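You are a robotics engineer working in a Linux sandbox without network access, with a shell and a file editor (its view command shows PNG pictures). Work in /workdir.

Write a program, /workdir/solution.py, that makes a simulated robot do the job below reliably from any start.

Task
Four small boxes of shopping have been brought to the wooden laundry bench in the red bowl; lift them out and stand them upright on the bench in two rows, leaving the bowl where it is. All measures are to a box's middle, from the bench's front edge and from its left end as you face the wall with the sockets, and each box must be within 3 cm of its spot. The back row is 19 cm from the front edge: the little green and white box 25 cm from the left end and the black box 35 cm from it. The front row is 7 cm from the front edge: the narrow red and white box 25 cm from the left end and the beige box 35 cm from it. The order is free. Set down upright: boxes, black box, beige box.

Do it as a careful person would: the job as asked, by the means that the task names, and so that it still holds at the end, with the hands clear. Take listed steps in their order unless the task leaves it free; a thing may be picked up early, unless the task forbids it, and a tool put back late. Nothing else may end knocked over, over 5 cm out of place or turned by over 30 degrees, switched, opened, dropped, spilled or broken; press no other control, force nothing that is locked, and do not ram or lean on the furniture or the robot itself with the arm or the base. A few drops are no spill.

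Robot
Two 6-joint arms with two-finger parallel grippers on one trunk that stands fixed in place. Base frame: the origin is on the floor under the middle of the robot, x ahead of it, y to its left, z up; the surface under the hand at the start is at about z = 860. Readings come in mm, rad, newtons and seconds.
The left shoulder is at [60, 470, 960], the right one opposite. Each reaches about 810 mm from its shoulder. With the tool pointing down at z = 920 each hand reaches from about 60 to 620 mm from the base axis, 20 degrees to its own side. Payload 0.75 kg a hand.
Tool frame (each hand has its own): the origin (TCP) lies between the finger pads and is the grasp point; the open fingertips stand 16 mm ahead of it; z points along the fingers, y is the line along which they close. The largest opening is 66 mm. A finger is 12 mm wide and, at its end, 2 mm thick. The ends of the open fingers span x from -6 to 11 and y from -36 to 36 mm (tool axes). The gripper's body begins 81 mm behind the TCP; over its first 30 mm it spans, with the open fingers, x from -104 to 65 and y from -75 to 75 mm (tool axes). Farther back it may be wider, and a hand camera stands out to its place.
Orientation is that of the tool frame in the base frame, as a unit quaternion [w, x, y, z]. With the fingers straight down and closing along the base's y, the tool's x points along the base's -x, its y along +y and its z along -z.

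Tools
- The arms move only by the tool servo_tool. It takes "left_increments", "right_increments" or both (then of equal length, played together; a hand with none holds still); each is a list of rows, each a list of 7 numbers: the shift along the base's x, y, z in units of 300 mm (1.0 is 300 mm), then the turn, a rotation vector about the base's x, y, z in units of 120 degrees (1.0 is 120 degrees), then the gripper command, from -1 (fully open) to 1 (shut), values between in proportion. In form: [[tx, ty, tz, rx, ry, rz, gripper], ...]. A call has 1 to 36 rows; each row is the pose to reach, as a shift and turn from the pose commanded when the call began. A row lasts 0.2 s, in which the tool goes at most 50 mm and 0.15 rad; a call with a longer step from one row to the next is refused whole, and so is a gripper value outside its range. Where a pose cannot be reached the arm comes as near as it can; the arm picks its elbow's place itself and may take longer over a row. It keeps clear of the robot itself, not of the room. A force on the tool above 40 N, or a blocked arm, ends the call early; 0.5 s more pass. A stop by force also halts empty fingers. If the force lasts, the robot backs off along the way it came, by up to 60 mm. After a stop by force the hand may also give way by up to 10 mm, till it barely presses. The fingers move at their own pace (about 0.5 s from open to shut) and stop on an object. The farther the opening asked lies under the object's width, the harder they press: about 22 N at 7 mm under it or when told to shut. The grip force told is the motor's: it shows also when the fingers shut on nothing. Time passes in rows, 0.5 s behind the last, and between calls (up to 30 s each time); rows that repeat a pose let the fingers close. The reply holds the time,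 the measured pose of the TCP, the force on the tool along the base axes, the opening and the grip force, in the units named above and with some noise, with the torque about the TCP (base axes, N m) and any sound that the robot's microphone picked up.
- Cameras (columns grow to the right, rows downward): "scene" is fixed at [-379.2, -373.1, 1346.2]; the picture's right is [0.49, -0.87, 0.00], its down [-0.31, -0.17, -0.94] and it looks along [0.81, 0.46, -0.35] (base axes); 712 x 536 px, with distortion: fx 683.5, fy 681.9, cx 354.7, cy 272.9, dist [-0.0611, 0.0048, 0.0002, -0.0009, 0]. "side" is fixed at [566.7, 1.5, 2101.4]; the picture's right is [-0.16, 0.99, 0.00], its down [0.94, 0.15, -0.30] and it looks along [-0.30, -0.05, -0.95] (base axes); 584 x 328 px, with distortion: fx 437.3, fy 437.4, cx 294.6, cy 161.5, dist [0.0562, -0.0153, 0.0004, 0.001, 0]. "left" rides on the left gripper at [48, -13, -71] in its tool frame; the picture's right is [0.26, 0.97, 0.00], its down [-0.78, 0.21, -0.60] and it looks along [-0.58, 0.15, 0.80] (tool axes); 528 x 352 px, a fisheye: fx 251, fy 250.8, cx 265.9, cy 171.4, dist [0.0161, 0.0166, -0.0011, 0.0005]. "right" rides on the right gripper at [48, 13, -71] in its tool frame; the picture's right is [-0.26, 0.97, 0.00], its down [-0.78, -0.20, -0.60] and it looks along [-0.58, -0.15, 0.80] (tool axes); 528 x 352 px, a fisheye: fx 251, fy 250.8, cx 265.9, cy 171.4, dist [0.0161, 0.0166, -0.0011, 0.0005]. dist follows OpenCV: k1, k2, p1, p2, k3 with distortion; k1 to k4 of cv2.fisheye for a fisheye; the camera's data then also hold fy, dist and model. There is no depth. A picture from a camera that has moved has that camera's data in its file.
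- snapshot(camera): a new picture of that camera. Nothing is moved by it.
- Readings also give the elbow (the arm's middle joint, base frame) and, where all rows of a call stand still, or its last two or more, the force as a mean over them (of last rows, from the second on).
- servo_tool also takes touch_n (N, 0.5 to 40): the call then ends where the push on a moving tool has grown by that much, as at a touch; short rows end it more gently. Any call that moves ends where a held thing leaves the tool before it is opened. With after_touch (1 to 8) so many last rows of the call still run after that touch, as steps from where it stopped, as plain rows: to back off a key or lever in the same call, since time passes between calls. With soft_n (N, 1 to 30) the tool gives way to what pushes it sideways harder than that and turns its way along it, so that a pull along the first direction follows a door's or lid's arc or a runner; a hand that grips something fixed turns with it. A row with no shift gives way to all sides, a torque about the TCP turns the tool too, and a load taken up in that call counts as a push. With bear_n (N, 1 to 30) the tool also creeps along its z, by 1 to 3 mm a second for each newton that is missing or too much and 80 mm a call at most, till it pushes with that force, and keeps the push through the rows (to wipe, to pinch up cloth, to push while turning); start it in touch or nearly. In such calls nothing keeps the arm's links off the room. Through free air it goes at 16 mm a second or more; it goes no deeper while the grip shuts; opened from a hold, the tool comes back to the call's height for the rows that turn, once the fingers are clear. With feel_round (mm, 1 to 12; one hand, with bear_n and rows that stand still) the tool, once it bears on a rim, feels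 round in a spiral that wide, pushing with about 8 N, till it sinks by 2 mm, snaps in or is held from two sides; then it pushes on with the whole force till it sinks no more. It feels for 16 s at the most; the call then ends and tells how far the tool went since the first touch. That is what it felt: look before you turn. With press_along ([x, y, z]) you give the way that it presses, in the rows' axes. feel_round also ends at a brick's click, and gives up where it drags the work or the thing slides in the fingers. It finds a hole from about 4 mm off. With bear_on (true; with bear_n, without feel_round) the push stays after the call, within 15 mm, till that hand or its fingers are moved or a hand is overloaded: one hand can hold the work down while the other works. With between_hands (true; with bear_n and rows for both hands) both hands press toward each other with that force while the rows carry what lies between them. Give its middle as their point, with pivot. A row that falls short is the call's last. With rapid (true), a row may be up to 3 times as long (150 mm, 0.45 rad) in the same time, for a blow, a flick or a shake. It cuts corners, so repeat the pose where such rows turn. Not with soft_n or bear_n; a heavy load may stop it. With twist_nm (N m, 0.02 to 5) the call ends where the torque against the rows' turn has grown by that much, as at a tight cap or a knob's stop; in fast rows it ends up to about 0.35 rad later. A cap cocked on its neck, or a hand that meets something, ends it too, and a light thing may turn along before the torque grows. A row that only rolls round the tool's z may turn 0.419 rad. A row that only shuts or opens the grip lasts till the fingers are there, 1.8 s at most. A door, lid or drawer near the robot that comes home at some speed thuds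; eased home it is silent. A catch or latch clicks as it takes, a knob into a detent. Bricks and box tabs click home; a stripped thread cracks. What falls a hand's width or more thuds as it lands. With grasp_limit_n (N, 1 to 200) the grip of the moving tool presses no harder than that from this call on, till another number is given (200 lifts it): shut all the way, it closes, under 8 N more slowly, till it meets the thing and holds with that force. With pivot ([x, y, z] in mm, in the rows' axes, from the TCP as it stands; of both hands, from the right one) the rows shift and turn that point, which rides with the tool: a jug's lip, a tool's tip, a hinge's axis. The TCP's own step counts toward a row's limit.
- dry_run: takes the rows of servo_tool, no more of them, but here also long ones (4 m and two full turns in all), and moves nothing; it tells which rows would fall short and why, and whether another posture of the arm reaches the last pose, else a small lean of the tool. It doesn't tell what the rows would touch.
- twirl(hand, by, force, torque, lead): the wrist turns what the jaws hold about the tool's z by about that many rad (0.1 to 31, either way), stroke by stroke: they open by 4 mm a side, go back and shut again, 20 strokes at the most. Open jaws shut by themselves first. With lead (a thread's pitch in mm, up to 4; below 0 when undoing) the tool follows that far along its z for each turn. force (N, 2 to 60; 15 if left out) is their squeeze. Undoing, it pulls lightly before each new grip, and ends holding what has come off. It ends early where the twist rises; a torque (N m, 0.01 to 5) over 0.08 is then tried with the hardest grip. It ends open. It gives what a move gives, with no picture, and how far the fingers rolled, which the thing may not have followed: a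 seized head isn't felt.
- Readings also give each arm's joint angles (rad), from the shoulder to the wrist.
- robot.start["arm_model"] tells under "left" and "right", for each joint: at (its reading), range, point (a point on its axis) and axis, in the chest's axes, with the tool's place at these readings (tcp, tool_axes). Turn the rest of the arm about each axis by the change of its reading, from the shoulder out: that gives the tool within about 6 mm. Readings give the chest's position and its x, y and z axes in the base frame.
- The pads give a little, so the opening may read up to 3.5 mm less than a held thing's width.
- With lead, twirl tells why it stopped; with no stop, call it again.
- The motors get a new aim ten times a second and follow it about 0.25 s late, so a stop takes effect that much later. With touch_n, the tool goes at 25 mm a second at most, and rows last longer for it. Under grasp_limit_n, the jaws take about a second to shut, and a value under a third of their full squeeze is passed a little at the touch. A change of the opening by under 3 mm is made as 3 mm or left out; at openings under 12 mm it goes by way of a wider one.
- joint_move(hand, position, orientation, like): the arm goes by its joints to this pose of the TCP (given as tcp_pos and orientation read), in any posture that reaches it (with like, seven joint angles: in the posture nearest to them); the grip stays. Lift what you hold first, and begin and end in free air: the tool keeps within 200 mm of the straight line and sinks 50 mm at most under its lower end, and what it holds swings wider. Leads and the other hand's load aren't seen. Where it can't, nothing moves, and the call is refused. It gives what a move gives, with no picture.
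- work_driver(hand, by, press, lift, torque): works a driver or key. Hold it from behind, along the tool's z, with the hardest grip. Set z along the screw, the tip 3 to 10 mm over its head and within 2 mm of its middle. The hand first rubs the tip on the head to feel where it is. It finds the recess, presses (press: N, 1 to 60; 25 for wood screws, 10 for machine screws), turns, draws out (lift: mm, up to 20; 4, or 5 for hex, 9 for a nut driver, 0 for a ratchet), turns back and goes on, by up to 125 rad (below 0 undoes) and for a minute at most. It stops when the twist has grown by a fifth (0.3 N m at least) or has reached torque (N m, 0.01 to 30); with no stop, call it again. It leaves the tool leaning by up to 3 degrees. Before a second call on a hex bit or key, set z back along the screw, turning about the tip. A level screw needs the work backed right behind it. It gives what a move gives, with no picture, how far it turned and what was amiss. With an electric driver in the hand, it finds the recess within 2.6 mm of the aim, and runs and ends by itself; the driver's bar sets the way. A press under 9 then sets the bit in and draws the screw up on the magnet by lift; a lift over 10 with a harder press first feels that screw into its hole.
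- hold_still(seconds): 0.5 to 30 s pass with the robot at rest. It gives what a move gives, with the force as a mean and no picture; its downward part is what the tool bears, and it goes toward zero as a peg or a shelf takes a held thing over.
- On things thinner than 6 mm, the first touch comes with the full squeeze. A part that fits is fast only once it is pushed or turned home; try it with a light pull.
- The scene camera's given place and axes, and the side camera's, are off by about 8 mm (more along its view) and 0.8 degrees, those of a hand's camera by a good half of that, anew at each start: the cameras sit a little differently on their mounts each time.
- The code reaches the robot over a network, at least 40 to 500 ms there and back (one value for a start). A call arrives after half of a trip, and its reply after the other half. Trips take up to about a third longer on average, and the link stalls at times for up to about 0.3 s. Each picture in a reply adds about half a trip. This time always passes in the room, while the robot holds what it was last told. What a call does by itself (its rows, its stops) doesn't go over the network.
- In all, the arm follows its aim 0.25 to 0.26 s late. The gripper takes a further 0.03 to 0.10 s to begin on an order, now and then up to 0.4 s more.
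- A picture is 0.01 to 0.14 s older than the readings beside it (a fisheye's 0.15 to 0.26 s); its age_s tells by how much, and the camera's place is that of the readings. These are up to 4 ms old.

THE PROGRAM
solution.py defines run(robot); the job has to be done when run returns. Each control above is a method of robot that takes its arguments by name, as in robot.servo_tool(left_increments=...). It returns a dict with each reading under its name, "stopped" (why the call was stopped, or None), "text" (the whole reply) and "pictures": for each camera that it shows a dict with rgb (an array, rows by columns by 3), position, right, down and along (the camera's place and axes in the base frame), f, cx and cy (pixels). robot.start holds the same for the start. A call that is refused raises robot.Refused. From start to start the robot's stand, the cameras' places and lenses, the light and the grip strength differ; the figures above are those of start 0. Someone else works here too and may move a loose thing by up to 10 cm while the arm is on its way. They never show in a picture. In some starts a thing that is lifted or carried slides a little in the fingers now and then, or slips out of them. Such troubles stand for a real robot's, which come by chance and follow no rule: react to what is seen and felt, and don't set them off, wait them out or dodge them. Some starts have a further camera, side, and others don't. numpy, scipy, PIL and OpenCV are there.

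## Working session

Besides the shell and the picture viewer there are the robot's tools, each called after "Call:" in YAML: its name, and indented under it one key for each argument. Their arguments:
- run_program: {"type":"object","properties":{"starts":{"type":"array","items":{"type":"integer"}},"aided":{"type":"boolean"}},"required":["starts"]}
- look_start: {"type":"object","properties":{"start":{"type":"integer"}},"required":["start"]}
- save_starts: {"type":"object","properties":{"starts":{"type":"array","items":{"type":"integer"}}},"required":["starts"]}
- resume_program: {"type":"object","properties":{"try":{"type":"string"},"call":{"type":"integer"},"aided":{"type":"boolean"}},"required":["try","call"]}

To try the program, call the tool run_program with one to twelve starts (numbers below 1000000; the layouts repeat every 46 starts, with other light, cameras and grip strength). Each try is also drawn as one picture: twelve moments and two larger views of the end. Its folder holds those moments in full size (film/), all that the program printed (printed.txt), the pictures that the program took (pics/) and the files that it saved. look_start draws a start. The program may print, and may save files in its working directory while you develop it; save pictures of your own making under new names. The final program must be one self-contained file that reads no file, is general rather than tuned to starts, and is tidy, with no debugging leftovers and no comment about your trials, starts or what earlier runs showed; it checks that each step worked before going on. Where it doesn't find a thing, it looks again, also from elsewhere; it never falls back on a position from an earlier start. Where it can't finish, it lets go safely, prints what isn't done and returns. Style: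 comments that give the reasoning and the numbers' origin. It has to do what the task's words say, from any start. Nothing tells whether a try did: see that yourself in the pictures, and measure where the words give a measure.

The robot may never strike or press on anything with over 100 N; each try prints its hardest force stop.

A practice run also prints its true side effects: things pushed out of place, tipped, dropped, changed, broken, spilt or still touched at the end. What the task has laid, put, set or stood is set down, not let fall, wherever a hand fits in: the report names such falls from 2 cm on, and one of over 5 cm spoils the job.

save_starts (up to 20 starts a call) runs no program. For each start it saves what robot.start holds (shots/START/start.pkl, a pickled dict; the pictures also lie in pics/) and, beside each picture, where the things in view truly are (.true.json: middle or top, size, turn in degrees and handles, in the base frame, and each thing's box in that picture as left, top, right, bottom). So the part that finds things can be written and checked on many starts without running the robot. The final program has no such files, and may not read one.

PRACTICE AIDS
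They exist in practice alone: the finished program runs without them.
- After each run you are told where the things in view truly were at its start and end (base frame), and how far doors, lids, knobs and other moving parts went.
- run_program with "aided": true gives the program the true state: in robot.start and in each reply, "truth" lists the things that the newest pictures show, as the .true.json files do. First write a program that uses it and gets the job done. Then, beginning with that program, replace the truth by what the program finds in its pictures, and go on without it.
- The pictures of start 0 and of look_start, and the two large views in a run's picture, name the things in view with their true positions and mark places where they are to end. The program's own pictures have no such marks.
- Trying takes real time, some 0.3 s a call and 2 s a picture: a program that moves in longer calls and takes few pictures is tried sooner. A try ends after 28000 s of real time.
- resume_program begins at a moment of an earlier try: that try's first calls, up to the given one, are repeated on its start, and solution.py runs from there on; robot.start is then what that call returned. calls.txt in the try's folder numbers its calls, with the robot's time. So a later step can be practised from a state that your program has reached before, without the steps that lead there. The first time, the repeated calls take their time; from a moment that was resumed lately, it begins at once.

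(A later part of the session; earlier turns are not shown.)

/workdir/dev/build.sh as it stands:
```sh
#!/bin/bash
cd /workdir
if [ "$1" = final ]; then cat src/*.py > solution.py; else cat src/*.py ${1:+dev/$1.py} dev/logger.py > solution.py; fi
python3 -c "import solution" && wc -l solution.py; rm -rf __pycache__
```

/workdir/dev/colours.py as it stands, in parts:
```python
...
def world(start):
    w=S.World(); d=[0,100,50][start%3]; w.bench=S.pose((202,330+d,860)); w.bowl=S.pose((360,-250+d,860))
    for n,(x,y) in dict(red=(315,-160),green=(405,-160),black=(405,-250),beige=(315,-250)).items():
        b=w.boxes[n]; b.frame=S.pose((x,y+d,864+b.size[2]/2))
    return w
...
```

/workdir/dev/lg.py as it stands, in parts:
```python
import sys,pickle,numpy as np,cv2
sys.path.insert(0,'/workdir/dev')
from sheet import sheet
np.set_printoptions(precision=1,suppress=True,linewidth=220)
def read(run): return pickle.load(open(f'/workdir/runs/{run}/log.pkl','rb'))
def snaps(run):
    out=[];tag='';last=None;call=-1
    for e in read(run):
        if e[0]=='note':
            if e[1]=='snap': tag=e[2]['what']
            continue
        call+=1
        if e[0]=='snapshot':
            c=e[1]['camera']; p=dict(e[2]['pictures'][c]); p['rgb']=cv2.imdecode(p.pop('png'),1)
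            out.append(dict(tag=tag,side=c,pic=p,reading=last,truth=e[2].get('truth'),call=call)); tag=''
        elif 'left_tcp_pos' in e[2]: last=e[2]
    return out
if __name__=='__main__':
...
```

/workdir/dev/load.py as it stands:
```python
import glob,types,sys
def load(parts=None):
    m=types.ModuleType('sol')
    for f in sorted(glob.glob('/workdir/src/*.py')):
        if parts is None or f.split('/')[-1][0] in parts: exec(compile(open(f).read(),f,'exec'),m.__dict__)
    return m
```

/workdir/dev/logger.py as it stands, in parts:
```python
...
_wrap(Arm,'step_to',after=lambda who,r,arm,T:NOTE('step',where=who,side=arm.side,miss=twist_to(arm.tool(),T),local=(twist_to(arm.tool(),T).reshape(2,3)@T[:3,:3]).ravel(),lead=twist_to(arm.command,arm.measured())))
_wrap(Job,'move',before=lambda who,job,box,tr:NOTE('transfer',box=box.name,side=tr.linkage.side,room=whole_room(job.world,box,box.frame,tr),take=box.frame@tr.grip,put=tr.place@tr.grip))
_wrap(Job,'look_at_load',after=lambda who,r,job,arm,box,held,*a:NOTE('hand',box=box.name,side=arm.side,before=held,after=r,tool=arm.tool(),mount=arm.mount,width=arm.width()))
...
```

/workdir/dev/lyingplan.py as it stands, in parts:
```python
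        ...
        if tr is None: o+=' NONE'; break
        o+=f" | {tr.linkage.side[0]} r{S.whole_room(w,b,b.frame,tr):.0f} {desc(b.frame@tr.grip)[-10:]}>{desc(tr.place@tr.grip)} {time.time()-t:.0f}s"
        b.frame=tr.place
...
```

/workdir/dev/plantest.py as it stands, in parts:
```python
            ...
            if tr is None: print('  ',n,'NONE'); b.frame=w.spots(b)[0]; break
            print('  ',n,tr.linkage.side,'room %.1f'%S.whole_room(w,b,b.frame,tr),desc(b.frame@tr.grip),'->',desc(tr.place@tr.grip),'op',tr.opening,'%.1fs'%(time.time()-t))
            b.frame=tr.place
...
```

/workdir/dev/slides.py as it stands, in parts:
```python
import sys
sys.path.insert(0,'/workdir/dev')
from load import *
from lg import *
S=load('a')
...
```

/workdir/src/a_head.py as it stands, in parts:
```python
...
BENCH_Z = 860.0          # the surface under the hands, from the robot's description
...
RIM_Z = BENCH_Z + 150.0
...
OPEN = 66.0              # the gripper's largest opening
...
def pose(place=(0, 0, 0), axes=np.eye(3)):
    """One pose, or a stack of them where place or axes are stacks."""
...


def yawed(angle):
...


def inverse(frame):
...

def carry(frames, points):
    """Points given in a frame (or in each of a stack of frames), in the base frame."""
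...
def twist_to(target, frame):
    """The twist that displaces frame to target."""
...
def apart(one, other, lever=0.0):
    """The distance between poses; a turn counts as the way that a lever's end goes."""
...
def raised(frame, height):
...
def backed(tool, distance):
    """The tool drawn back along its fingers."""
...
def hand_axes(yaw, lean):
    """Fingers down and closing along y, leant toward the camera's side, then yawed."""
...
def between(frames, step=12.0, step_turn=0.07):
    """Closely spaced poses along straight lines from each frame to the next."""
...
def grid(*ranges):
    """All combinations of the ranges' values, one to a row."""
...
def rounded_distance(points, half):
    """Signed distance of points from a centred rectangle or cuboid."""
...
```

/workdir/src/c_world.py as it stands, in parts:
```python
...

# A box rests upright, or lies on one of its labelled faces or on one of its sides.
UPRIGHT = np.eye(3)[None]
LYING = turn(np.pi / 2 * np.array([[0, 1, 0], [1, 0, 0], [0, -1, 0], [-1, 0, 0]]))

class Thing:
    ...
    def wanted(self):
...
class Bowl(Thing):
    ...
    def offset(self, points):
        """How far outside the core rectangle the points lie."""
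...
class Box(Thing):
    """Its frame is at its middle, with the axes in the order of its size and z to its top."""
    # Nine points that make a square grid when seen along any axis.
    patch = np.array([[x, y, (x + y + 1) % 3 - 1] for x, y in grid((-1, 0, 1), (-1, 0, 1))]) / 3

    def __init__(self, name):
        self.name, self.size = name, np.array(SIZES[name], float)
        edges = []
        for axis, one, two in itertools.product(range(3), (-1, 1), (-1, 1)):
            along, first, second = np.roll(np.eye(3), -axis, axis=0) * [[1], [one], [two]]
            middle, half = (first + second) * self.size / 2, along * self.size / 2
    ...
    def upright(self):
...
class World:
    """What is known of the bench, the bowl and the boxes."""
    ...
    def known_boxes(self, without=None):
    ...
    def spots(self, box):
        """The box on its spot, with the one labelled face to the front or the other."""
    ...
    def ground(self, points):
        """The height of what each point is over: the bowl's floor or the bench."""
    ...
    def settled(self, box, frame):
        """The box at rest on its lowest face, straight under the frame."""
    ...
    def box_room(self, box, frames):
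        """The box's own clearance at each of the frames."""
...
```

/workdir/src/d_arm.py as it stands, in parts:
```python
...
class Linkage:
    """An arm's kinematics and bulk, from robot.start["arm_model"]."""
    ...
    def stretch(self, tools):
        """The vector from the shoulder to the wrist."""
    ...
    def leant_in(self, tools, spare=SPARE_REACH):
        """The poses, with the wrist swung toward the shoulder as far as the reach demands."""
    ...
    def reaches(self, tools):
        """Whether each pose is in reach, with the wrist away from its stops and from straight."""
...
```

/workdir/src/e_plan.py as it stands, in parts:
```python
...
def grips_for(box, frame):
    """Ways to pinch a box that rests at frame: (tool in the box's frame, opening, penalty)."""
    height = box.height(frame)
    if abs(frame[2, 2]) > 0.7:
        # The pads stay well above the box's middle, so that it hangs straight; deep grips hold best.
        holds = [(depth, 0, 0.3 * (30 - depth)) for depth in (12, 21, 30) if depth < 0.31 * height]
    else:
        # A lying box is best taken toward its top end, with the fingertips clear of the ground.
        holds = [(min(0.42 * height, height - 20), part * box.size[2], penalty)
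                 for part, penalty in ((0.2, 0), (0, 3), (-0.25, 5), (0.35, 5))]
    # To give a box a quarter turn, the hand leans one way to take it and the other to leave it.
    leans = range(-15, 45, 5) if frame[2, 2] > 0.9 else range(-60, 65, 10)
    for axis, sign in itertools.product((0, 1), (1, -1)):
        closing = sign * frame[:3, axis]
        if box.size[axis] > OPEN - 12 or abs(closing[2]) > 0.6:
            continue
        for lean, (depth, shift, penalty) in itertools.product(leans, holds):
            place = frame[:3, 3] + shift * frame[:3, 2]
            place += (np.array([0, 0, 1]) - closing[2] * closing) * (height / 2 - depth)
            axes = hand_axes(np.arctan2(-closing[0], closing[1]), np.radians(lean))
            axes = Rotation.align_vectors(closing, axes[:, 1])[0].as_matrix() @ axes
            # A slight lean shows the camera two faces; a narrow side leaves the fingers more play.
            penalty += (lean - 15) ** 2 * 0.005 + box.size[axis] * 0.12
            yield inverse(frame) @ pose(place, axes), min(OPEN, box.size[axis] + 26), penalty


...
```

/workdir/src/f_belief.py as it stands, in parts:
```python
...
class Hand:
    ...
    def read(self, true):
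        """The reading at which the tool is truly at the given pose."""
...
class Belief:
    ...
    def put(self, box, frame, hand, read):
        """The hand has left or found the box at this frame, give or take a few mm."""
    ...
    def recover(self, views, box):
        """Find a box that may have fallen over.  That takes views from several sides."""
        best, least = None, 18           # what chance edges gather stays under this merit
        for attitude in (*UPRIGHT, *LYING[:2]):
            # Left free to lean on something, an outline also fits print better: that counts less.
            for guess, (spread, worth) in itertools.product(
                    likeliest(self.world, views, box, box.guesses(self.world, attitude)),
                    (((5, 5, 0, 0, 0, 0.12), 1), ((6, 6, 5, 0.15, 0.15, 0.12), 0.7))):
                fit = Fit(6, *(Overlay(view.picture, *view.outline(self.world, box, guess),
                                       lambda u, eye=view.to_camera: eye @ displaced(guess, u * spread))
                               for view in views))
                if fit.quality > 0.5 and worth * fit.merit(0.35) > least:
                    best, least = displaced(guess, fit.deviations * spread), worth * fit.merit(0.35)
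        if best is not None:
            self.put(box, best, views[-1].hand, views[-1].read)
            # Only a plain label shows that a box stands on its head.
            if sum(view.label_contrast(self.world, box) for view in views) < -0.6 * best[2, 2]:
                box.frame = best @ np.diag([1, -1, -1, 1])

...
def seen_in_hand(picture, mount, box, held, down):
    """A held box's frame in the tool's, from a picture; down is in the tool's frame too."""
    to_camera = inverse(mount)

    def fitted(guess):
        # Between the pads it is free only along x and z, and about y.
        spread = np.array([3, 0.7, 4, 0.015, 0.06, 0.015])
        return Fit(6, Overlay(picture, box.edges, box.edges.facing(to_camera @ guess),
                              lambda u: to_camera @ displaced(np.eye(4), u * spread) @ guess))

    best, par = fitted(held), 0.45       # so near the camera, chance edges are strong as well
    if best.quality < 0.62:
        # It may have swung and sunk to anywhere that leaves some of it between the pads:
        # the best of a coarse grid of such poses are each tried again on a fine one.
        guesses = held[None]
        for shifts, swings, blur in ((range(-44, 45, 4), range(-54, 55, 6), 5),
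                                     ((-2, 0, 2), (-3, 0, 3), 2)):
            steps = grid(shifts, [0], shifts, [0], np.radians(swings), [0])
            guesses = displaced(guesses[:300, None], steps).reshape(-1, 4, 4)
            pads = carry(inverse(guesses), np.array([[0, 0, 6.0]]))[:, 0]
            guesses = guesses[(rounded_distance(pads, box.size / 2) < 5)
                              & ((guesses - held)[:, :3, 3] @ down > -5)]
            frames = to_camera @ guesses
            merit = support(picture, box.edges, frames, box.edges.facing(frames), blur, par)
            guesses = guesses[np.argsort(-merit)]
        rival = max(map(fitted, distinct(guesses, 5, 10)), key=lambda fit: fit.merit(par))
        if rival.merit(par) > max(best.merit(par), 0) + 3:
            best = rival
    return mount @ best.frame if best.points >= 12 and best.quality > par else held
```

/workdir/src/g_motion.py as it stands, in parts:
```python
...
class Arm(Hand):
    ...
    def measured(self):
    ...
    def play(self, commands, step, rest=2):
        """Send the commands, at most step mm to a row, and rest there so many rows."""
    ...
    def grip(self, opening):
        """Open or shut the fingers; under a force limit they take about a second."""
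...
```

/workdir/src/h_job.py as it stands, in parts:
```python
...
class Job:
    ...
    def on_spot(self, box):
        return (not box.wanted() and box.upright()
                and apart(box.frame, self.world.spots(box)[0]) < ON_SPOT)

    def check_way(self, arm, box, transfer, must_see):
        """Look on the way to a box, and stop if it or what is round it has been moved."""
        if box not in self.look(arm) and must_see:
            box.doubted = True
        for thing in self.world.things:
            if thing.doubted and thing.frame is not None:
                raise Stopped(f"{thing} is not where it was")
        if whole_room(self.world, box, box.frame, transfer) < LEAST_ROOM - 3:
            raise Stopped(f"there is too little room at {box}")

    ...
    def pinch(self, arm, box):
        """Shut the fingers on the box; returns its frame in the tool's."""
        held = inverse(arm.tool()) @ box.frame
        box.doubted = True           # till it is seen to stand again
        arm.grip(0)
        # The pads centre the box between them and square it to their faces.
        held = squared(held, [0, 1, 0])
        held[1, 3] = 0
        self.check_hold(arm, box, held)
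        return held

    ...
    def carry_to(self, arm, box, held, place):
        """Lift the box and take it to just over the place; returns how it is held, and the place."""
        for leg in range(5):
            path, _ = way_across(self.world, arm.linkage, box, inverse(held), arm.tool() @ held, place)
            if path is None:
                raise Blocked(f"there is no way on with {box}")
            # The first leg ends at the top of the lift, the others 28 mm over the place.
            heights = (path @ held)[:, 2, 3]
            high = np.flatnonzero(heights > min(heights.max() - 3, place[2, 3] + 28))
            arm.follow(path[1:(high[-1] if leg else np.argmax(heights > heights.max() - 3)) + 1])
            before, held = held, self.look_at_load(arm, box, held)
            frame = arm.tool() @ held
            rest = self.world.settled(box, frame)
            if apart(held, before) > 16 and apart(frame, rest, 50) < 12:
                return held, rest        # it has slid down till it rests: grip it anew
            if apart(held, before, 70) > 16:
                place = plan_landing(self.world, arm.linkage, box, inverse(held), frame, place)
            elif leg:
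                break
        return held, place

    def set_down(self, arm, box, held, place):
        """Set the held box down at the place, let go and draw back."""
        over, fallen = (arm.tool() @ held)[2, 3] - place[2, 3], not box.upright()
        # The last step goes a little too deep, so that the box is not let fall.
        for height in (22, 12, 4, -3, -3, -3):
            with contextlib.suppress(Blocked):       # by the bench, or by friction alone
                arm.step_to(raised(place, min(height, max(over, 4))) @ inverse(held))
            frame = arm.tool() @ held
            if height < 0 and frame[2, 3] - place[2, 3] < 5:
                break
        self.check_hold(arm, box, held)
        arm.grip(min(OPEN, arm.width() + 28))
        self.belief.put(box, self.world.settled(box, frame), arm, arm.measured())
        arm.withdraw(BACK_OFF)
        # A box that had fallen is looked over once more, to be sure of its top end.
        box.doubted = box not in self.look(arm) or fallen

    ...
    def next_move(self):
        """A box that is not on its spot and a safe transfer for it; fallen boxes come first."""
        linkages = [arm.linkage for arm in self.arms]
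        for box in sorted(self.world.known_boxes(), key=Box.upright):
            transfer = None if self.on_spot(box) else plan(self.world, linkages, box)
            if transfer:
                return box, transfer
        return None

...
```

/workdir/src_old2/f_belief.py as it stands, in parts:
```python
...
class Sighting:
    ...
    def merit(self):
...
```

```bash
cd /workdir && export OMP_NUM_THREADS=1 && python3 dev/slides.py 006_start30 008_start3{1,2,3,4,5,6} 009_start{37,38,39,40,41,42,43,44} 010_start4{5,6,7,8}; cp -r src src_old4; python3 - <<'E'
import re
p='src/e_plan.py'; s=open(p).read()
s=s.replace("""        # The pads stay well above the box's middle, so that it hangs straight; deep grips hold best.
        holds = [(depth, 0, 0.3 * (30 - depth)) for depth in (12, 21, 30) if depth < 0.31 * height]
""","""        # The pads stay above the box's middle, so that it hangs straight; deep grips hold best.
        holds = [(depth, 0, 0.7 * max(35 - depth, 0)) for depth in np.array([0.15, 0.26, 0.37]) * height]
""")
open(p,'w').write(s)
p='dev/plantest.py'; s=open(p).read()
s=s.replace("'op',tr.opening,","'depth %.0f'%(b.size[2]/2-tr.grip[2,3]),")
open(p,'w').write(s)
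E
python3 dev/plantest.py black,red,green,beige
```

```text
006_start30 1 black right OUT; tool z [401.5, -253.3, 1012.5] take z 952.0
006_start30 2 black right OUT; tool z [402.4, -253.4, 1029.7] take z 952.0
006_start30 4 black right slide 7 bottom over bench 173.0 take z 952.0
008_start31 1 black right OUT; tool z [405.7, -148.8, 1057.9] take z 952.0
008_start31 7 green left slide 11 bottom over bench 7.0 take z 900.0
008_start31 10 beige left slide 9 bottom over bench 23.0 take z 930.0
008_start33 1 black right slide 6 bottom over bench 196.0 take z 952.0
008_start34 3 red right OUT; tool z [319.5, -62.6, 1043.4] take z 972.0
009_start37 2 black left slide 47 bottom over bench 0.0 take z 930.0
009_start37 2 black left OUT; tool z [394.7, 81.3, 987.5] take z 930.0
009_start37 3 red right slide 11 bottom over bench 183.0 take z 954.0
009_start37 4 red left slide 9 bottom over bench 28.0 take z 950.0
009_start40 2 black left slide 29 bottom over bench 3.0 take z 930.0
009_start40 7 green left slide 22 bottom over bench 151.0 take z 909.0
009_start40 7 green left slide 6 bottom over bench 22.0 take z 909.0
009_start42 2 red right OUT; tool z [273.9, 125.1, 1071.0] take z 963.0
009_start43 2 black left slide 6 bottom over bench 32.0 take z 930.0
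009_start43 4 red left slide 29 bottom over bench 4.0 take z 950.0
010_start45 4 red right OUT; tool z [310.4, -115.3, 1035.0] take z 954.0
010_start45 7 green right OUT; tool z [362.6, 70.5, 982.4] take z 922.0
d 0
   black right room 15.0 [ 405. -250.  938.] yaw -90 lean -0 -> [391. -20. 934.] yaw -90 lean -0 depth 26 0.7s
   red right room 22.0 [ 315. -160.  953.] yaw 90 lean 20 -> [271.  80. 949.] yaw 90 lean 20 depth 31 0.7s
   green right room 21.9 [ 405. -160.  924.] yaw 90 lean 15 -> [261. -35. 920.] yaw -45 lean 15 depth 10 13.6s
   green left room 21.9 [261. -35. 920.] yaw -45 lean 15 -> [391.  80. 920.] yaw -90 lean 15 depth 10 0.8s
   beige right room 15.7 [ 315. -250.  938.] yaw -90 lean 5 -> [271. -20. 934.] yaw -90 lean 5 depth 26 0.9s
d 50
   black right room 10.6 [ 405. -200.  949.] yaw -90 lean -15 -> [391.  30. 945.] yaw -90 lean -15 depth 15 24.9s
   red right room 20.6 [ 315. -110.  953.] yaw 90 lean 25 -> [271. 130. 949.] yaw 90 lean 25 depth 31 0.6s
   green right room 15.2 [ 405. -110.  908.] yaw 90 lean 25 -> [246.   0. 904.] yaw -30 lean 25 depth 26 6.6s
   green left room 15.2 [246.   0. 904.] yaw -30 lean 25 -> [391. 130. 904.] yaw -90 lean 25 depth 26 0.8s
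   beige right room 15.0 [ 315. -200.  938.] yaw -90 lean -0 -> [271.  30. 934.] yaw -90 lean -0 depth 26 0.8s
d 100
   black right room 13.0 [ 405. -150.  927.] yaw 90 lean 20 -> [246. 125. 923.] yaw 90 lean 20 depth 37 17.8s
   black left room 22.0 [246. 125. 923.] yaw -90 lean 15 -> [391.  80. 923.] yaw -90 lean 15 depth 37 0.9s
   red right room 20.6 [315. -60. 953.] yaw 90 lean 25 -> [276. 110. 949.] yaw 60 lean 25 depth 31 36.7s
   red left room 22.0 [276. 110. 936.] yaw -120 lean 15 -> [271. 180. 936.] yaw -90 lean 15 depth 44 1.9s
   green right room 12.5 [405. -60. 908.] yaw 90 lean 20 -> [246. 110. 904.] yaw 30 lean 20 depth 26 5.2s
   green left room 12.5 [246. 110. 904.] yaw 30 lean 20 -> [391. 180. 904.] yaw -90 lean 20 depth 26 5.9s
   beige right room 10.5 [ 315. -150.  949.] yaw -90 lean -15 -> [271.  80. 945.] yaw -90 lean -15 depth 15 6.6s
```

```bash
cd /workdir && export OMP_NUM_THREADS=1 && cat > src/e_plan.py <<'E'


# ---------------------------------------------------------------- planning

AMPLE_ROOM = 22.0        # more clearance than this is no better: the arm's errors are smaller
LEAST_ROOM = 6.0         # no move is made with less
TRAVEL_Z = RIM_Z + 55    # the TCP's height for an empty hand, well over the rim
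SAG = 20.0               # how much lower than planned a box may hang from an outstretched arm
BACK_OFF = 75.0          # a hand comes and goes along its fingers over this length


class Transfer:
    """One arm takes a box by one grip (the tool's pose in the box's frame) and sets it down.

    Its merit is its clearance, less penalties that count a poor grip as so many mm of it.
    """

    def __init__(self, linkage, grip, opening, penalty, place, merit):
        self.linkage, self.grip, self.opening, self.penalty = linkage, grip, opening, penalty
        self.place, self.merit = place, merit


def holds_for(box, frame):
    """Places for the TCP in a box that rests at frame: (place in the box's frame, penalty)."""
    up, height = frame[2, :3], box.height(frame)
    if abs(up[2]) > 0.7:
        # The pads stay above the box's middle, so that it hangs straight; deep grips hold best.
        return [((0, 0, np.sign(up[2]) * (box.size[2] / 2 - depth)), 0.5 * max(33 - depth, 0))
                for depth in np.array([0.15, 0.26, 0.37]) * box.size[2]]
    # A lying box is best taken toward its top end, with the fingertips clear of the ground.
    return [(up * max(0.08 * height, 20 - height / 2) + [0, 0, part * box.size[2]], penalty)
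            for part, penalty in ((0.2, 0), (0, 3), (-0.25, 5), (0.35, 5))]


def grips_for(box, frame):
    """Ways to pinch a box that rests at frame: (tool in the box's frame, opening, penalty)."""
    # To give a box a quarter turn, the hand leans one way to take it and the other to leave it.
    leans = range(-15, 45, 5) if frame[2, 2] > 0.9 else range(-60, 65, 10)
    for axis, sign in itertools.product((0, 1), (1, -1)):
        closing = sign * frame[:3, axis]
        if box.size[axis] > OPEN - 12 or abs(closing[2]) > 0.6:
            continue
        for lean, (place, penalty) in itertools.product(leans, holds_for(box, frame)):
            axes = hand_axes(np.arctan2(-closing[0], closing[1]), np.radians(lean))
            axes = Rotation.align_vectors(closing, axes[:, 1])[0].as_matrix() @ axes
            # A slight lean shows the camera two faces; a narrow side leaves the fingers more play.
            penalty += (lean - 15) ** 2 * 0.005 + (box.size[axis] - box.size[0]) * 0.12
            yield pose(place, frame[:3, :3].T @ axes), min(OPEN, box.size[axis] + 26), penalty


def way_out(linkage, tools):
    """For each pose at a box, the path of the open hand from it up to the travelling height."""
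    clear = backed(tools, BACK_OFF)
    rise = np.maximum(TRAVEL_Z - clear[..., 2, 3], 0)
    path = [backed(tools, distance) for distance in np.linspace(0, BACK_OFF, 4)]
    path += [raised(clear, part * rise) for part in (0.2, 0.4, 0.6, 0.8, 1)]
    return linkage.leant_in(np.array(path))


@contextlib.contextmanager
def supposing(box, frame):
    """For a while, take the box to be at this frame, or nowhere."""
    kept, box.frame = box.frame, frame
    try:
        yield
    finally:
        box.frame = kept


def way_across(world, linkage, box, grip, start, place):
    """The lowest clear path that carries a box from start to place, and its clearance."""
    best = None, -np.inf
    for lift in (45, 80, 115, 145, 170, 195):
        level = BENCH_Z + lift + max(box.height(start), box.height(place)) / 2
        frames = between([start, raised(start, max(level - start[2, 3], 0)),
                          raised(place, level - place[2, 3]), place])
        tools = linkage.leant_in(frames @ grip)
        if not linkage.reaches(tools).all():
            continue
        frames = tools @ inverse(grip)
        load = np.minimum(world.box_room(box, frames), world.box_room(box, raised(frames, -SAG)))
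        # A box may start out close to a neighbour or the bowl's wall; while it goes
        # straight up it only has to come no closer.
        rising = np.linalg.norm(frames[:, :2, 3] - start[:2, 3], axis=1) < 3
        load[rising & (load > min(load[0], 2) - 3)] = AMPLE_ROOM
        with supposing(box, None):
            room = min(load.min(), linkage.room(world, tools, box.size[0]).min())
        if room > best[1] + 1:
            best = tools, room
        if room >= AMPLE_ROOM:
            break
    return best


def coming_room(world, linkage, box, tools, opening):
    """The clearance of an open hand that comes to each pose at a box; -inf if too little."""
    # A nearly straight arm is less sure of its place: count that as lost room.
    room = 10 + (linkage.reach - np.linalg.norm(linkage.stretch(tools), axis=1)) / 2
    room = np.minimum(room, AMPLE_ROOM) * linkage.reaches(tools) * (tools[:, 2, 2] < -0.4)
    fit = np.flatnonzero(room >= LEAST_ROOM)
    for poses in way_out(linkage, tools[fit]) if len(fit) else ():
        still = room[fit] >= LEAST_ROOM
        if still.any():
            found = linkage.room(world, poses[still], opening, box) * linkage.reaches(poses[still])
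            room[fit[still]] = np.minimum(room[fit[still]], found)
    return np.where(room >= LEAST_ROOM, room, -np.inf)


def merits(world, linkage, box, start, places):
    """The grips that fit at start, and the merit of each for going to each of the places."""
    grips, table = [], []
    spin = np.linalg.norm(twist_to(places, start)[:, 3:], axis=1)
    for grip, opening, penalty in grips_for(box, start):
        with supposing(box, start):
            taking = coming_room(world, linkage, box, start[None] @ grip, opening)[0]
        if np.isfinite(taking):
            with supposing(box, None):
                setting = coming_room(world, linkage, box, places @ grip, opening)
            grips.append((grip, opening, penalty))
            flatness = 25 * (1 + (places @ grip)[:, 2, 2]) ** 2      # a flat hand sags the most
            table.append(np.minimum(taking, setting) - penalty - spin - flatness)
    return grips, np.reshape(table, (len(grips), len(places)))


def whole_room(world, box, transfer):
    """The least clearance of a transfer: coming, carrying and going."""
    linkage = transfer.linkage
    rooms = [AMPLE_ROOM, way_across(world, linkage, box, transfer.grip, box.frame, transfer.place)[1]]
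    for frame in (box.frame, transfer.place):
        path = way_out(linkage, frame @ transfer.grip)
        with supposing(box, frame):
            rooms += list(linkage.room(world, path, transfer.opening, box) * linkage.reaches(path))
    return min(rooms)


def best_transfer(world, linkages, box, places, onward=None):
    """The best transfer to one of the places, if any; onward is the merit of going on from each."""
    if onward is not None:
        places, onward = places[np.isfinite(onward)], onward[np.isfinite(onward)]
    best, bar = None, -np.inf
    for linkage in linkages if len(places) else ():
        grips, table = merits(world, linkage, box, box.frame, places)
        if onward is not None:
            table = 0.8 * np.minimum(table, onward) + 0.2 * np.maximum(table, onward)
        # The table knows only a transfer's two ends: follow up its best entries in full.
        tried = []
        for row, column in zip(*np.unravel_index(np.argsort(-table, axis=None), table.shape)):
            transfer = Transfer(linkage, *grips[row], places[column], table[row, column])
            if transfer.merit <= bar or len(tried) >= 10:
                break
            if onward is not None and sum(apart(transfer.place, other) < 20 for other in tried) >= 2:
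                continue
            tried.append(transfer.place)
            room = whole_room(world, box, transfer)
            transfer.merit = min(transfer.merit, room - transfer.penalty)
            if room < LEAST_ROOM or transfer.merit <= bar:
                continue
            if onward is not None and transfer.place[2, 2] > 0.9:
                with supposing(box, transfer.place):
                    second = best_transfer(world, linkages, box, world.spots(box))
                transfer.merit = min(transfer.merit, second.merit + 2 if second else -np.inf)
            if transfer.merit > bar:
                best, bar = transfer, transfer.merit + 0.5
    return best


def free_places(world, linkages, box, attitudes, step):
    """Free places on the bench that the arms may reach, every so many mm and degrees."""
    x, y, yaw = grid(range(45, 240, step), range(-800, -45, step), range(-180, 180, step)).T
    frames = pose(np.c_[x, y, 0 * x], yawed(np.radians(yaw)) @ attitudes[:, None]).reshape(-1, 4, 4)
    margins = frames[:, :2, 3] * [1, -1] - np.abs(frames[:, :2, :3]) @ box.size / 2
    frames = frames[margins.min(axis=1) > 10]        # from the front edge and the left end
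    places = raised(world.bench.frame @ frames, box.height(frames) / 2)
    for linkage in linkages:
        span = np.linalg.norm(places[:, :2, 3] - linkage.shoulder[:2], axis=1)
        places = places[span < linkage.reach + linkage.hand / 2]
    places = places[world.bowl.offset(places[:, :3, 3]) > 100]
    return places[world.box_room(box, places) > AMPLE_ROOM]


def plan_standing(world, linkages, box, places):
    """The best transfer that stands the box at one of the places, to go on from there."""
    # A transfer fits as well backward, so the second one is rated from the spot.
    onward = np.vstack([merits(world, linkage, box, spot, places)[1]
                        for linkage in linkages for spot in world.spots(box)])
    return best_transfer(world, linkages, box, places, onward.max(axis=0, initial=-np.inf))


def plan_laying(world, linkages, box, attitudes):
    """The best transfer that leaves a fallen box where a hand has the room to turn it over."""
    places, onward = [], []
    for attitude in attitudes:
        places.append(free_places(world, linkages[:1], box, attitude[None], 30))
        # That hand leans by 40 or 50 degrees over the end that is up, or is to come up.
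        end = -1 if attitude[2, 2] < -0.9 else 1
        rooms = [coming_room(world, linkages[0], box, places[-1] @ grip, opening)
                 for grip, opening, _ in grips_for(box, pose(axes=attitude))
                 if -0.8 < end * grip[2, 2] < -0.6 and end * grip[2, 3] > 1]
        onward.append(np.max([np.full(len(places[-1]), -np.inf), *rooms], axis=0))
    return best_transfer(world, linkages, box, np.concatenate(places), np.concatenate(onward))


def plan(world, linkages, box):
    """The next transfer for a box; None if there is no safe one."""
    best = best_transfer(world, linkages, box, world.spots(box))
    if box.upright():
        # It may be handed from arm to arm.
        detours = [(plan_standing, free_places(world, linkages, box, UPRIGHT, 15))]
    else:
        # The bench is bare only on the left arm's side.
        detours = [(plan_standing, free_places(world, linkages[:1], box, UPRIGHT, 30)),
                   (plan_laying, LYING)] + [(plan_laying, HEADLONG)] * bool(box.frame[2, 2] < -0.7)
    for planner, options in detours:
        if not best or best.merit < (8 if box.upright() else -8):
            other = planner(world, linkages, box, options)
            # A further grip is worth its own risk only for clearly more merit.
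            if other and (not best or other.merit > best.merit + 4):
                best = other
    return best


def plan_clearing(world, linkages, fallen):
    """A neighbour that keeps the hands from a fallen box, and a transfer that sets it aside."""
    near = [box for box in world.known_boxes(fallen)
            if box.upright() and apart(box.frame, fallen.frame) < 150]
    with contextlib.ExitStack() as stack:
        for box in near:
            stack.enter_context(supposing(box, None))
        if not near or not plan(world, linkages, fallen):
            return None
    for box in sorted(near, key=lambda box: apart(box.frame, fallen.frame)):
        places = free_places(world, linkages[:1], box, UPRIGHT, 30)
        if transfer := plan_standing(world, linkages, box, places[apart(places, fallen.frame) > 160]):
            return box, transfer
    return None


def plan_landing(world, linkage, box, grip, start, place):
    """Where to set down a box that has swung in the fingers: at place, near it, or lying."""
    places = np.concatenate([place[None], free_places(world, [linkage], box, UPRIGHT, 15),
                             free_places(world, [linkage], box, LYING, 30)])
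    costs = np.sqrt(apart(places, place, 60)) + 5 * (1 - places[:, 2, 2])
    table = coming_room(world, linkage, box, places @ grip, OPEN) - costs
    rated = ((way_across(world, linkage, box, grip, start, places[k])[1], k)
             for k in np.argsort(-table)[:20] if np.isfinite(table[k]))
    return next((places[k] for room, k in rated if room >= LEAST_ROOM), place)
E
python3 - <<'E'
def sub(p,a,b):
    s=open(p).read(); assert a in s,(p,a); open(p,'w').write(s.replace(a,b))
sub('src/c_world.py',"""# A box rests upright, or lies on one of its labelled faces or on one of its sides.
UPRIGHT = np.eye(3)[None]
""","""# A box stands upright or on its head, or lies on a labelled face or on one of its sides.
UPRIGHT, HEADLONG = np.eye(3)[None], np.diag([1.0, -1, -1])[None]
""")
sub('src/f_belief.py',"box.frame = best @ np.diag([1, -1, -1, 1])","box.frame = best @ pose(axes=HEADLONG[0])")
sub('src/h_job.py',"whole_room(self.world, box, box.frame, transfer)","whole_room(self.world, box, transfer)")
sub('dev/logger.py',"whole_room(job.world,box,box.frame,tr)","whole_room(job.world,box,tr)")
sub('dev/plantest.py',"S.whole_room(w,b,b.frame,tr),","S.whole_room(w,b,tr),'merit %.0f'%tr.merit,")
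sub('dev/lyingplan.py',"S.whole_room(w,b,b.frame,tr):.0f}","S.whole_room(w,b,tr):.0f} m{tr.merit:.0f}")
E
python3 dev/plantest.py black,red,green,beige
```

```text
d 0
   black right room 13.0 merit 13 [ 405. -250.  927.] yaw 90 lean 15 -> [396.  25. 923.] yaw 90 lean 15 depth 37 28.2s
   black left room 22.0 merit 22 [396.  25. 923.] yaw -90 lean 20 -> [391. -20. 923.] yaw -90 lean 20 depth 37 0.7s
   red right room 22.0 merit 21 [ 315. -160.  953.] yaw 90 lean 20 -> [271.  80. 949.] yaw 90 lean 20 depth 31 0.8s
   green right room 15.2 merit 9 [ 405. -160.  908.] yaw 90 lean 25 -> [246. -50. 904.] yaw -30 lean 25 depth 26 13.8s
   green left room 15.2 merit 10 [246. -50. 904.] yaw -30 lean 25 -> [391.  80. 904.] yaw -90 lean 25 depth 26 0.8s
   beige right room 21.4 merit 12 [ 315. -250.  949.] yaw -90 lean 5 -> [271. -20. 945.] yaw -90 lean 5 depth 15 1.0s
d 50
   black right room 13.0 merit 13 [ 405. -200.  927.] yaw 90 lean 15 -> [261.  75. 923.] yaw 90 lean 15 depth 37 26.1s
   black left room 22.0 merit 22 [261.  75. 923.] yaw -90 lean 15 -> [391.  30. 923.] yaw -90 lean 15 depth 37 1.0s
   red right room 13.8 merit 11 [ 315. -110.  953.] yaw 90 lean 30 -> [271. 130. 949.] yaw 90 lean 30 depth 31 0.6s
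   green right room 15.2 merit 9 [ 405. -110.  908.] yaw 90 lean 25 -> [246.   0. 904.] yaw -30 lean 25 depth 26 6.5s
   green left room 15.2 merit 10 [246.   0. 904.] yaw -30 lean 25 -> [391. 130. 904.] yaw -90 lean 25 depth 26 0.7s
   beige right room 15.0 merit 10 [ 315. -200.  938.] yaw -90 lean -0 -> [271.  30. 934.] yaw -90 lean -0 depth 26 0.8s
d 100
   black right room 13.0 merit 13 [ 405. -150.  927.] yaw 90 lean 20 -> [246. 125. 923.] yaw 90 lean 20 depth 37 18.1s
   black left room 22.0 merit 22 [246. 125. 923.] yaw -90 lean 15 -> [391.  80. 923.] yaw -90 lean 15 depth 37 0.9s
   red right room 20.6 merit 19 [315. -60. 953.] yaw 90 lean 25 -> [246. 110. 949.] yaw 60 lean 25 depth 31 35.7s
   red left room 22.0 merit 21 [246. 110. 936.] yaw -120 lean 15 -> [271. 180. 936.] yaw -90 lean 15 depth 44 1.9s
   green right room 12.5 merit 7 [405. -60. 908.] yaw 90 lean 20 -> [246. 110. 904.] yaw 30 lean 20 depth 26 4.8s
   green left room 12.5 merit 7 [246. 110. 904.] yaw 30 lean 20 -> [391. 180. 904.] yaw -90 lean 20 depth 26 5.5s
   beige right room 13.7 merit 14 [ 315. -150.  927.] yaw 90 lean 15 -> [246.  95. 923.] yaw 75 lean 15 depth 37 4.6s
   beige left room 17.5 merit 14 [246.  95. 923.] yaw 75 lean -10 -> [271.  80. 923.] yaw 90 lean -10 depth 37 0.6s
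```

```bash
cd /workdir && export OMP_NUM_THREADS=1 && python3 - <<'E'
def sub(p,a,b):
    s=open(p).read(); assert a in s,(p,a); open(p,'w').write(s.replace(a,b))
sub('src/e_plan.py',"0.5 * max(33 - depth, 0))","max(35 - depth, 0) ** 2 / 40)")
E
python3 dev/plantest.py black,red,green,beige > /tmp/p1.txt & python3 dev/show.py 010_start45 p 53-58 1.1; wait; cat /tmp/p1.txt
```

```text
d 0
   black right room 16.8 merit 14 [ 405. -250.  938.] yaw 90 lean 5 -> [261.  40. 934.] yaw 90 lean 5 depth 26 25.8s
   black left room 22.0 merit 22 [261.  40. 923.] yaw -90 lean 20 -> [391. -20. 923.] yaw -90 lean 20 depth 37 1.1s
   red right room 22.0 merit 21 [ 315. -160.  953.] yaw 90 lean 20 -> [271.  80. 949.] yaw 90 lean 20 depth 31 0.7s
   green right room 15.2 merit 11 [ 405. -160.  908.] yaw 90 lean 25 -> [246. -50. 904.] yaw -30 lean 25 depth 26 12.0s
   green left room 15.2 merit 12 [246. -50. 904.] yaw -30 lean 25 -> [391.  80. 904.] yaw -90 lean 25 depth 26 0.7s
   beige right room 15.7 merit 13 [ 315. -250.  938.] yaw -90 lean 5 -> [271. -20. 934.] yaw -90 lean 5 depth 26 0.8s
d 50
   black right room 16.8 merit 14 [ 405. -200.  938.] yaw -90 lean 5 -> [261.  15. 934.] yaw -90 lean 5 depth 26 23.2s
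   black left room 21.5 merit 21 [261.  15. 923.] yaw -90 lean 15 -> [391.  30. 923.] yaw -90 lean 15 depth 37 0.8s
   red right room 13.8 merit 12 [ 315. -110.  953.] yaw 90 lean 30 -> [271. 130. 949.] yaw 90 lean 30 depth 31 0.6s
   green right room 15.2 merit 11 [ 405. -110.  908.] yaw 90 lean 25 -> [246.   0. 904.] yaw -30 lean 25 depth 26 6.0s
   green left room 15.2 merit 12 [246.   0. 904.] yaw -30 lean 25 -> [391. 130. 904.] yaw -90 lean 25 depth 26 0.7s
   beige right room 15.0 merit 12 [ 315. -200.  938.] yaw -90 lean -0 -> [271.  30. 934.] yaw -90 lean -0 depth 26 0.7s
d 100
   black right room 15.3 merit 13 [ 405. -150.  938.] yaw 90 lean 15 -> [246.  95. 934.] yaw 75 lean 15 depth 26 17.1s
   black left room 22.0 merit 22 [246.  95. 923.] yaw -105 lean 15 -> [391.  80. 923.] yaw -90 lean 15 depth 37 0.8s
   red right room 20.6 merit 20 [315. -60. 953.] yaw 90 lean 25 -> [276. 110. 949.] yaw 60 lean 25 depth 31 35.1s
   red left room 22.0 merit 21 [276. 110. 936.] yaw -120 lean 15 -> [271. 180. 936.] yaw -90 lean 15 depth 44 2.0s
   green right room 12.5 merit 8 [405. -60. 908.] yaw 90 lean 20 -> [246. 110. 904.] yaw 30 lean 20 depth 26 5.2s
   green left room 12.5 merit 8 [246. 110. 904.] yaw 30 lean 20 -> [391. 180. 904.] yaw -90 lean 20 depth 26 0.7s
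   beige right room 13.7 merit 14 [ 315. -150.  927.] yaw 90 lean 15 -> [246.  95. 923.] yaw 75 lean 15 depth 37 5.3s
   beige left room 20.3 merit 15 [246.  95. 934.] yaw 75 lean -10 -> [271.  80. 934.] yaw 90 lean -10 depth 26 0.6s
```

View /workdir/view/a.png

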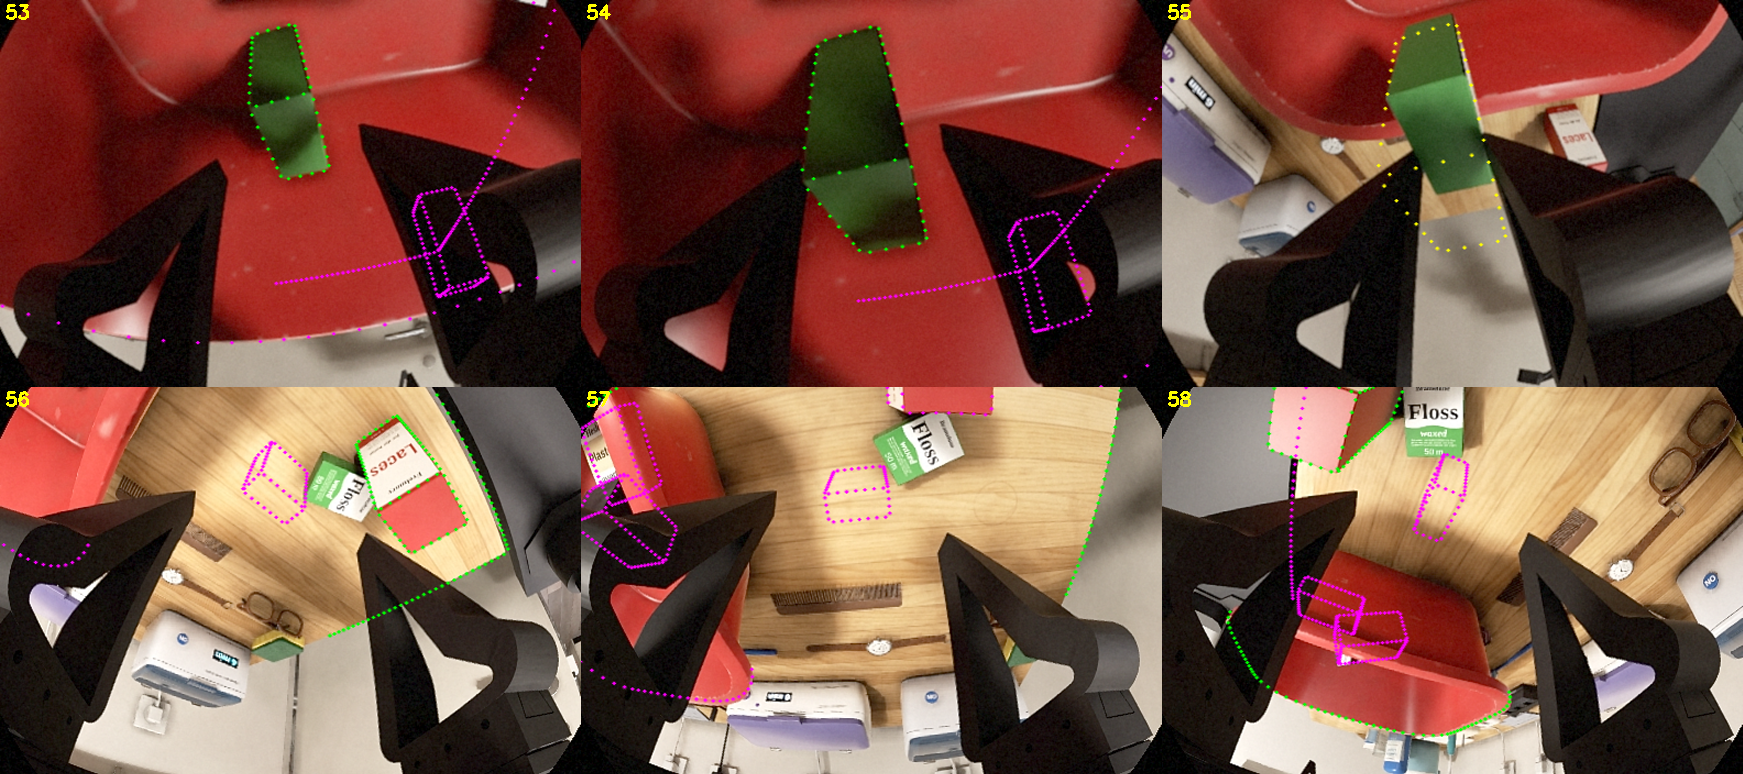

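```bash
cd /workdir && export OMP_NUM_THREADS=1 && python3 - <<'E'
import sys,pickle,time
sys.path.insert(0,'/workdir/dev')
from load import *
import numpy as np
S=load('abcde')
np.set_printoptions(precision=0,suppress=True,linewidth=200)
st=pickle.load(open('shots/0/start.pkl','rb'))
L=[S.Linkage(h,st) for h in('left','right')]
for d in (0,50):
    w=S.World(); w.bench.frame=S.pose((201,330+d,860)); w.bowl.frame=S.pose((360,-250+d,860)); B={b.name:b for b in w.boxes}
    for n,(x,y) in dict(red=(315,-160),green=(405,-160),black=(405,-250),beige=(315,-250)).items():
        b=B[n]; b.frame=S.pose((x,y+d,864+b.size[2]/2))
    b=B['black']
    g,t=S.merits(w,L[1],b,b.frame,w.spots(b))
    for i in np.argsort(-t.max(axis=1))[:5]:
        T=b.frame@g[i][0]; tr=S.Transfer(L[1],*g[i],w.spots(b)[t[i].argmax()],0)
        print(d,t[i],g[i][2],T[:3,3],T[:3,2]*100,S.whole_room(w,b,tr))
E
```

```text
0 [  7. -inf] 3.15 [ 405. -250.  938.] [   0.    0. -100.] 15.012193308819754
0 [  4. -inf] 4.025 [ 405. -250.  938.] [   0.    9. -100.] 8.258165779300349
0 [-inf   4.] 3.15 [ 405. -250.  938.] [   0.    0. -100.] -inf
0 [  3. -inf] 12.0 [ 405. -250.  949.] [   0.    9. -100.] 17.936385653905848
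0 [-inf   1.] 4.025 [ 405. -250.  938.] [   0.   -9. -100.] -inf
50 [ -4. -inf] 14.5 [ 405. -200.  949.] [  0.  26. -97.] 10.576848391323892
50 [-inf  -7.] 14.5 [ 405. -200.  949.] [  0. -26. -97.] -inf
50 [-inf -inf] 4.5 [ 405. -200.  927.] [  0.  26. -97.] -0.06256680880882826
50 [-inf -inf] 6.525 [ 405. -200.  938.] [  0.  26. -97.] 3.737442395919384
50 [-inf -inf] 5.15 [ 405. -200.  938.] [  0.  17. -98.] 3.183352295584111
```

```bash
cd /workdir && export OMP_NUM_THREADS=1 && python3 - <<'E'
def sub(p,a,b):
    s=open(p).read(); assert a in s,(p,a); open(p,'w').write(s.replace(a,b))
sub('src/f_belief.py',"""            pads = carry(inverse(guesses), np.array([[0, 0, 6.0]]))[:, 0]
            guesses = guesses[(rounded_distance(pads, box.size / 2) < 5)""","""            tips = carry(inverse(guesses), np.array([[3, 0, 13.0]]))[:, 0]
            guesses = guesses[(rounded_distance(tips, box.size / 2) < 5)""")
sub('src/h_job.py',"""            if apart(held, before, 70) > 16:
                place""","""            if not leg and rounded_distance(inverse(held)[:3, 3], box.size / 2) > 0:
                place = box.frame        # it hangs by the fingertips: put it back
            if apart(held, before, 70) > 16:
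                place""")
sub('src/h_job.py',"""        return (not box.wanted() and box.upright()
""","""        return (box.set_down and not box.wanted() and box.upright()
""")
sub('src/h_job.py',"""        box.doubted = True           # till it is seen to stand again
""","""        box.doubted, box.set_down = True, False      # till it is seen to stand again
""")
sub('src/h_job.py',"""        self.belief.put(box, self.world.settled(box, frame), arm, arm.measured())
""","""        box.set_down = True
        self.belief.put(box, self.world.settled(box, frame), arm, arm.measured())
""")
sub('src/c_world.py',"""    # Nine points that make""","""    set_down = False     # a hand has set it where it is, rather than lost it there
    # Nine points that make""")
sub('src/h_job.py',"""            transfer = None if self.on_spot(box) else plan(self.world, linkages, box)
            if transfer:
                return box, transfer
""","""            if self.on_spot(box):
                continue
            if transfer := plan(self.world, linkages, box):
                return box, transfer
            if move := plan_clearing(self.world, linkages, box):
                return move
""")
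sub('src/e_plan.py','''def plan_clearing(world, linkages, fallen):
    """A neighbour that keeps the hands from a fallen box, and a transfer that sets it aside."""
    near = [box for box in world.known_boxes(fallen)
            if box.upright() and apart(box.frame, fallen.frame) < 150]''','''def plan_clearing(world, linkages, hemmed):
    """A neighbour that keeps the hands from a box, and a transfer that sets it aside."""
    near = [box for box in world.known_boxes(hemmed)
            if box.upright() and apart(box.frame, hemmed.frame) < 150]''')
s=open('src/e_plan.py').read()
s=s.replace("plan(world, linkages, fallen)","plan(world, linkages, hemmed)").replace("fallen.frame","hemmed.frame")
open('src/e_plan.py','w').write(s)
E
python3 dev/handtest.py n 010_start45 009_start40 009_start37 009_start43 008_start31 > /tmp/h.txt & python3 dev/lyingplan.py 1 14; wait; cat /tmp/h.txt
```

```text
d50 green at [270. 224. 895.] up[ 0.  0. -1.] top 0 bench gap 54: | l r14 m6 4.] y4 l50>[284. 305. 885.] y30 l-40 11s | l r22 m14 .] y30 l40>[391. 134. 909.] y90 l-50 1s
d100 red at [295. 175. 885.] up[-1. -0.  0.] top -101 bench gap 56: | r r11 m6 .] y79 l30>[242.  80. 944.] y180 l-60 31s
d50 red at [442. 112. 920.] up[-0.  0. -1.] top 0 bench gap 12: | l r19 m12 ] y-71 l50>[292. 215. 885.] y-120 l-40 30s | l r22 m1 ] y60 l-40>[271. 134. 944.] y-90 l50 1s
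d100 red at [351.  30. 885.] up[-1.  0.  0.] top 159 bench gap 1: NONE
d50 green at [ 365. -120.  889.] up[ 0. -1. -0.] top -114 bowl gap 1: NONE
d50 green at [ 398. -176.  876.] up[ 1. -0. -0.] top -33 bowl gap 26: NONE
d0 green at [420. 131. 872.] up[-1. -0.  0.] top 173 bench gap 28: | l r7 m-4 .] y-7 l30>[252. 164. 920.] y30 l-60 10s
d0 red at [241.  23. 885.] up[-0.  1.  0.] top 11 bench gap 61: | l r19 m12  y-169 l30>[243.  38. 944.] y-150 l-60 34s
d50 beige at [285.  70. 895.] up[ 0.  1. -0.] top 50 bench gap 5: | l r12 m7 .] y50 l10>[264. 248. 901.] y60 l10 5s | l r22 m14  y-120 l40>[243. 325. 930.] y-120 l-50 6s
d100 beige at [329.  95. 895.] up[ 0. -1.  0.] top -128 bench gap 4: NONE
d50 green at [414. 193. 885.] up[ 0. -1.  0.] top 164 bench gap 35: | l r10 m-5  y164 l-30>[279. 242. 895.] y-150 l60 11s
d0 black at [284. 116. 895.] up[-0. -1.  0.] top -110 bench gap 161: | l r22 m9 .] y70 l40>[391. -14. 945.] y90 l-50 1s
d100 beige at [291. -72. 914.] up[ 0.  0. -1.] top -127 bowl gap 2: | r r10 m-1 .] y74 l30>[276.  80. 945.] y-0 l30 6s | l r15 m5 .] y-0 l60>[287. 356. 895.] y30 l-30 6s | l r22 m14 .] y30 l40>[249. 325. 930.] y60 l-50 6s
d100 red at [306.  88. 885.] up[-0.  1. -0.] top 126 bench gap 5: | l r22 m22 ] y-54 l20>[384. 341. 889.] y-60 l20 33s | l r22 m13 ] y-60 l40>[271. 184. 944.] y90 l-50 1s
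010_start45 55 green diff [ 7. -0. 27.  0. -5. -0.] tilt 6 [-1.  6. -1.] 6 0.6s
008_start31 44 green diff [ 2.  0. -5. -0. -7. -1.] tilt 1 [-3. -0. -0.] 1 0.0s
008_start31 45 green diff [ 1. -0. -1. -0. -4. -0.] tilt 3 [-2. -2. -6.] 9 0.0s
008_start31 52 green diff [ 17.  -1.  12.   0. -49.  -1.] tilt 50 [-4. -3.  1.] 48 0.6s
008_start31 101 beige diff [ 6.  0. -3.  0.  5. -0.] tilt 1 [-3.  0.  0.] 0 0.0s
5 of 64 
```

```bash
cd /workdir && dev/build.sh
```

```text
1634 solution.py
```

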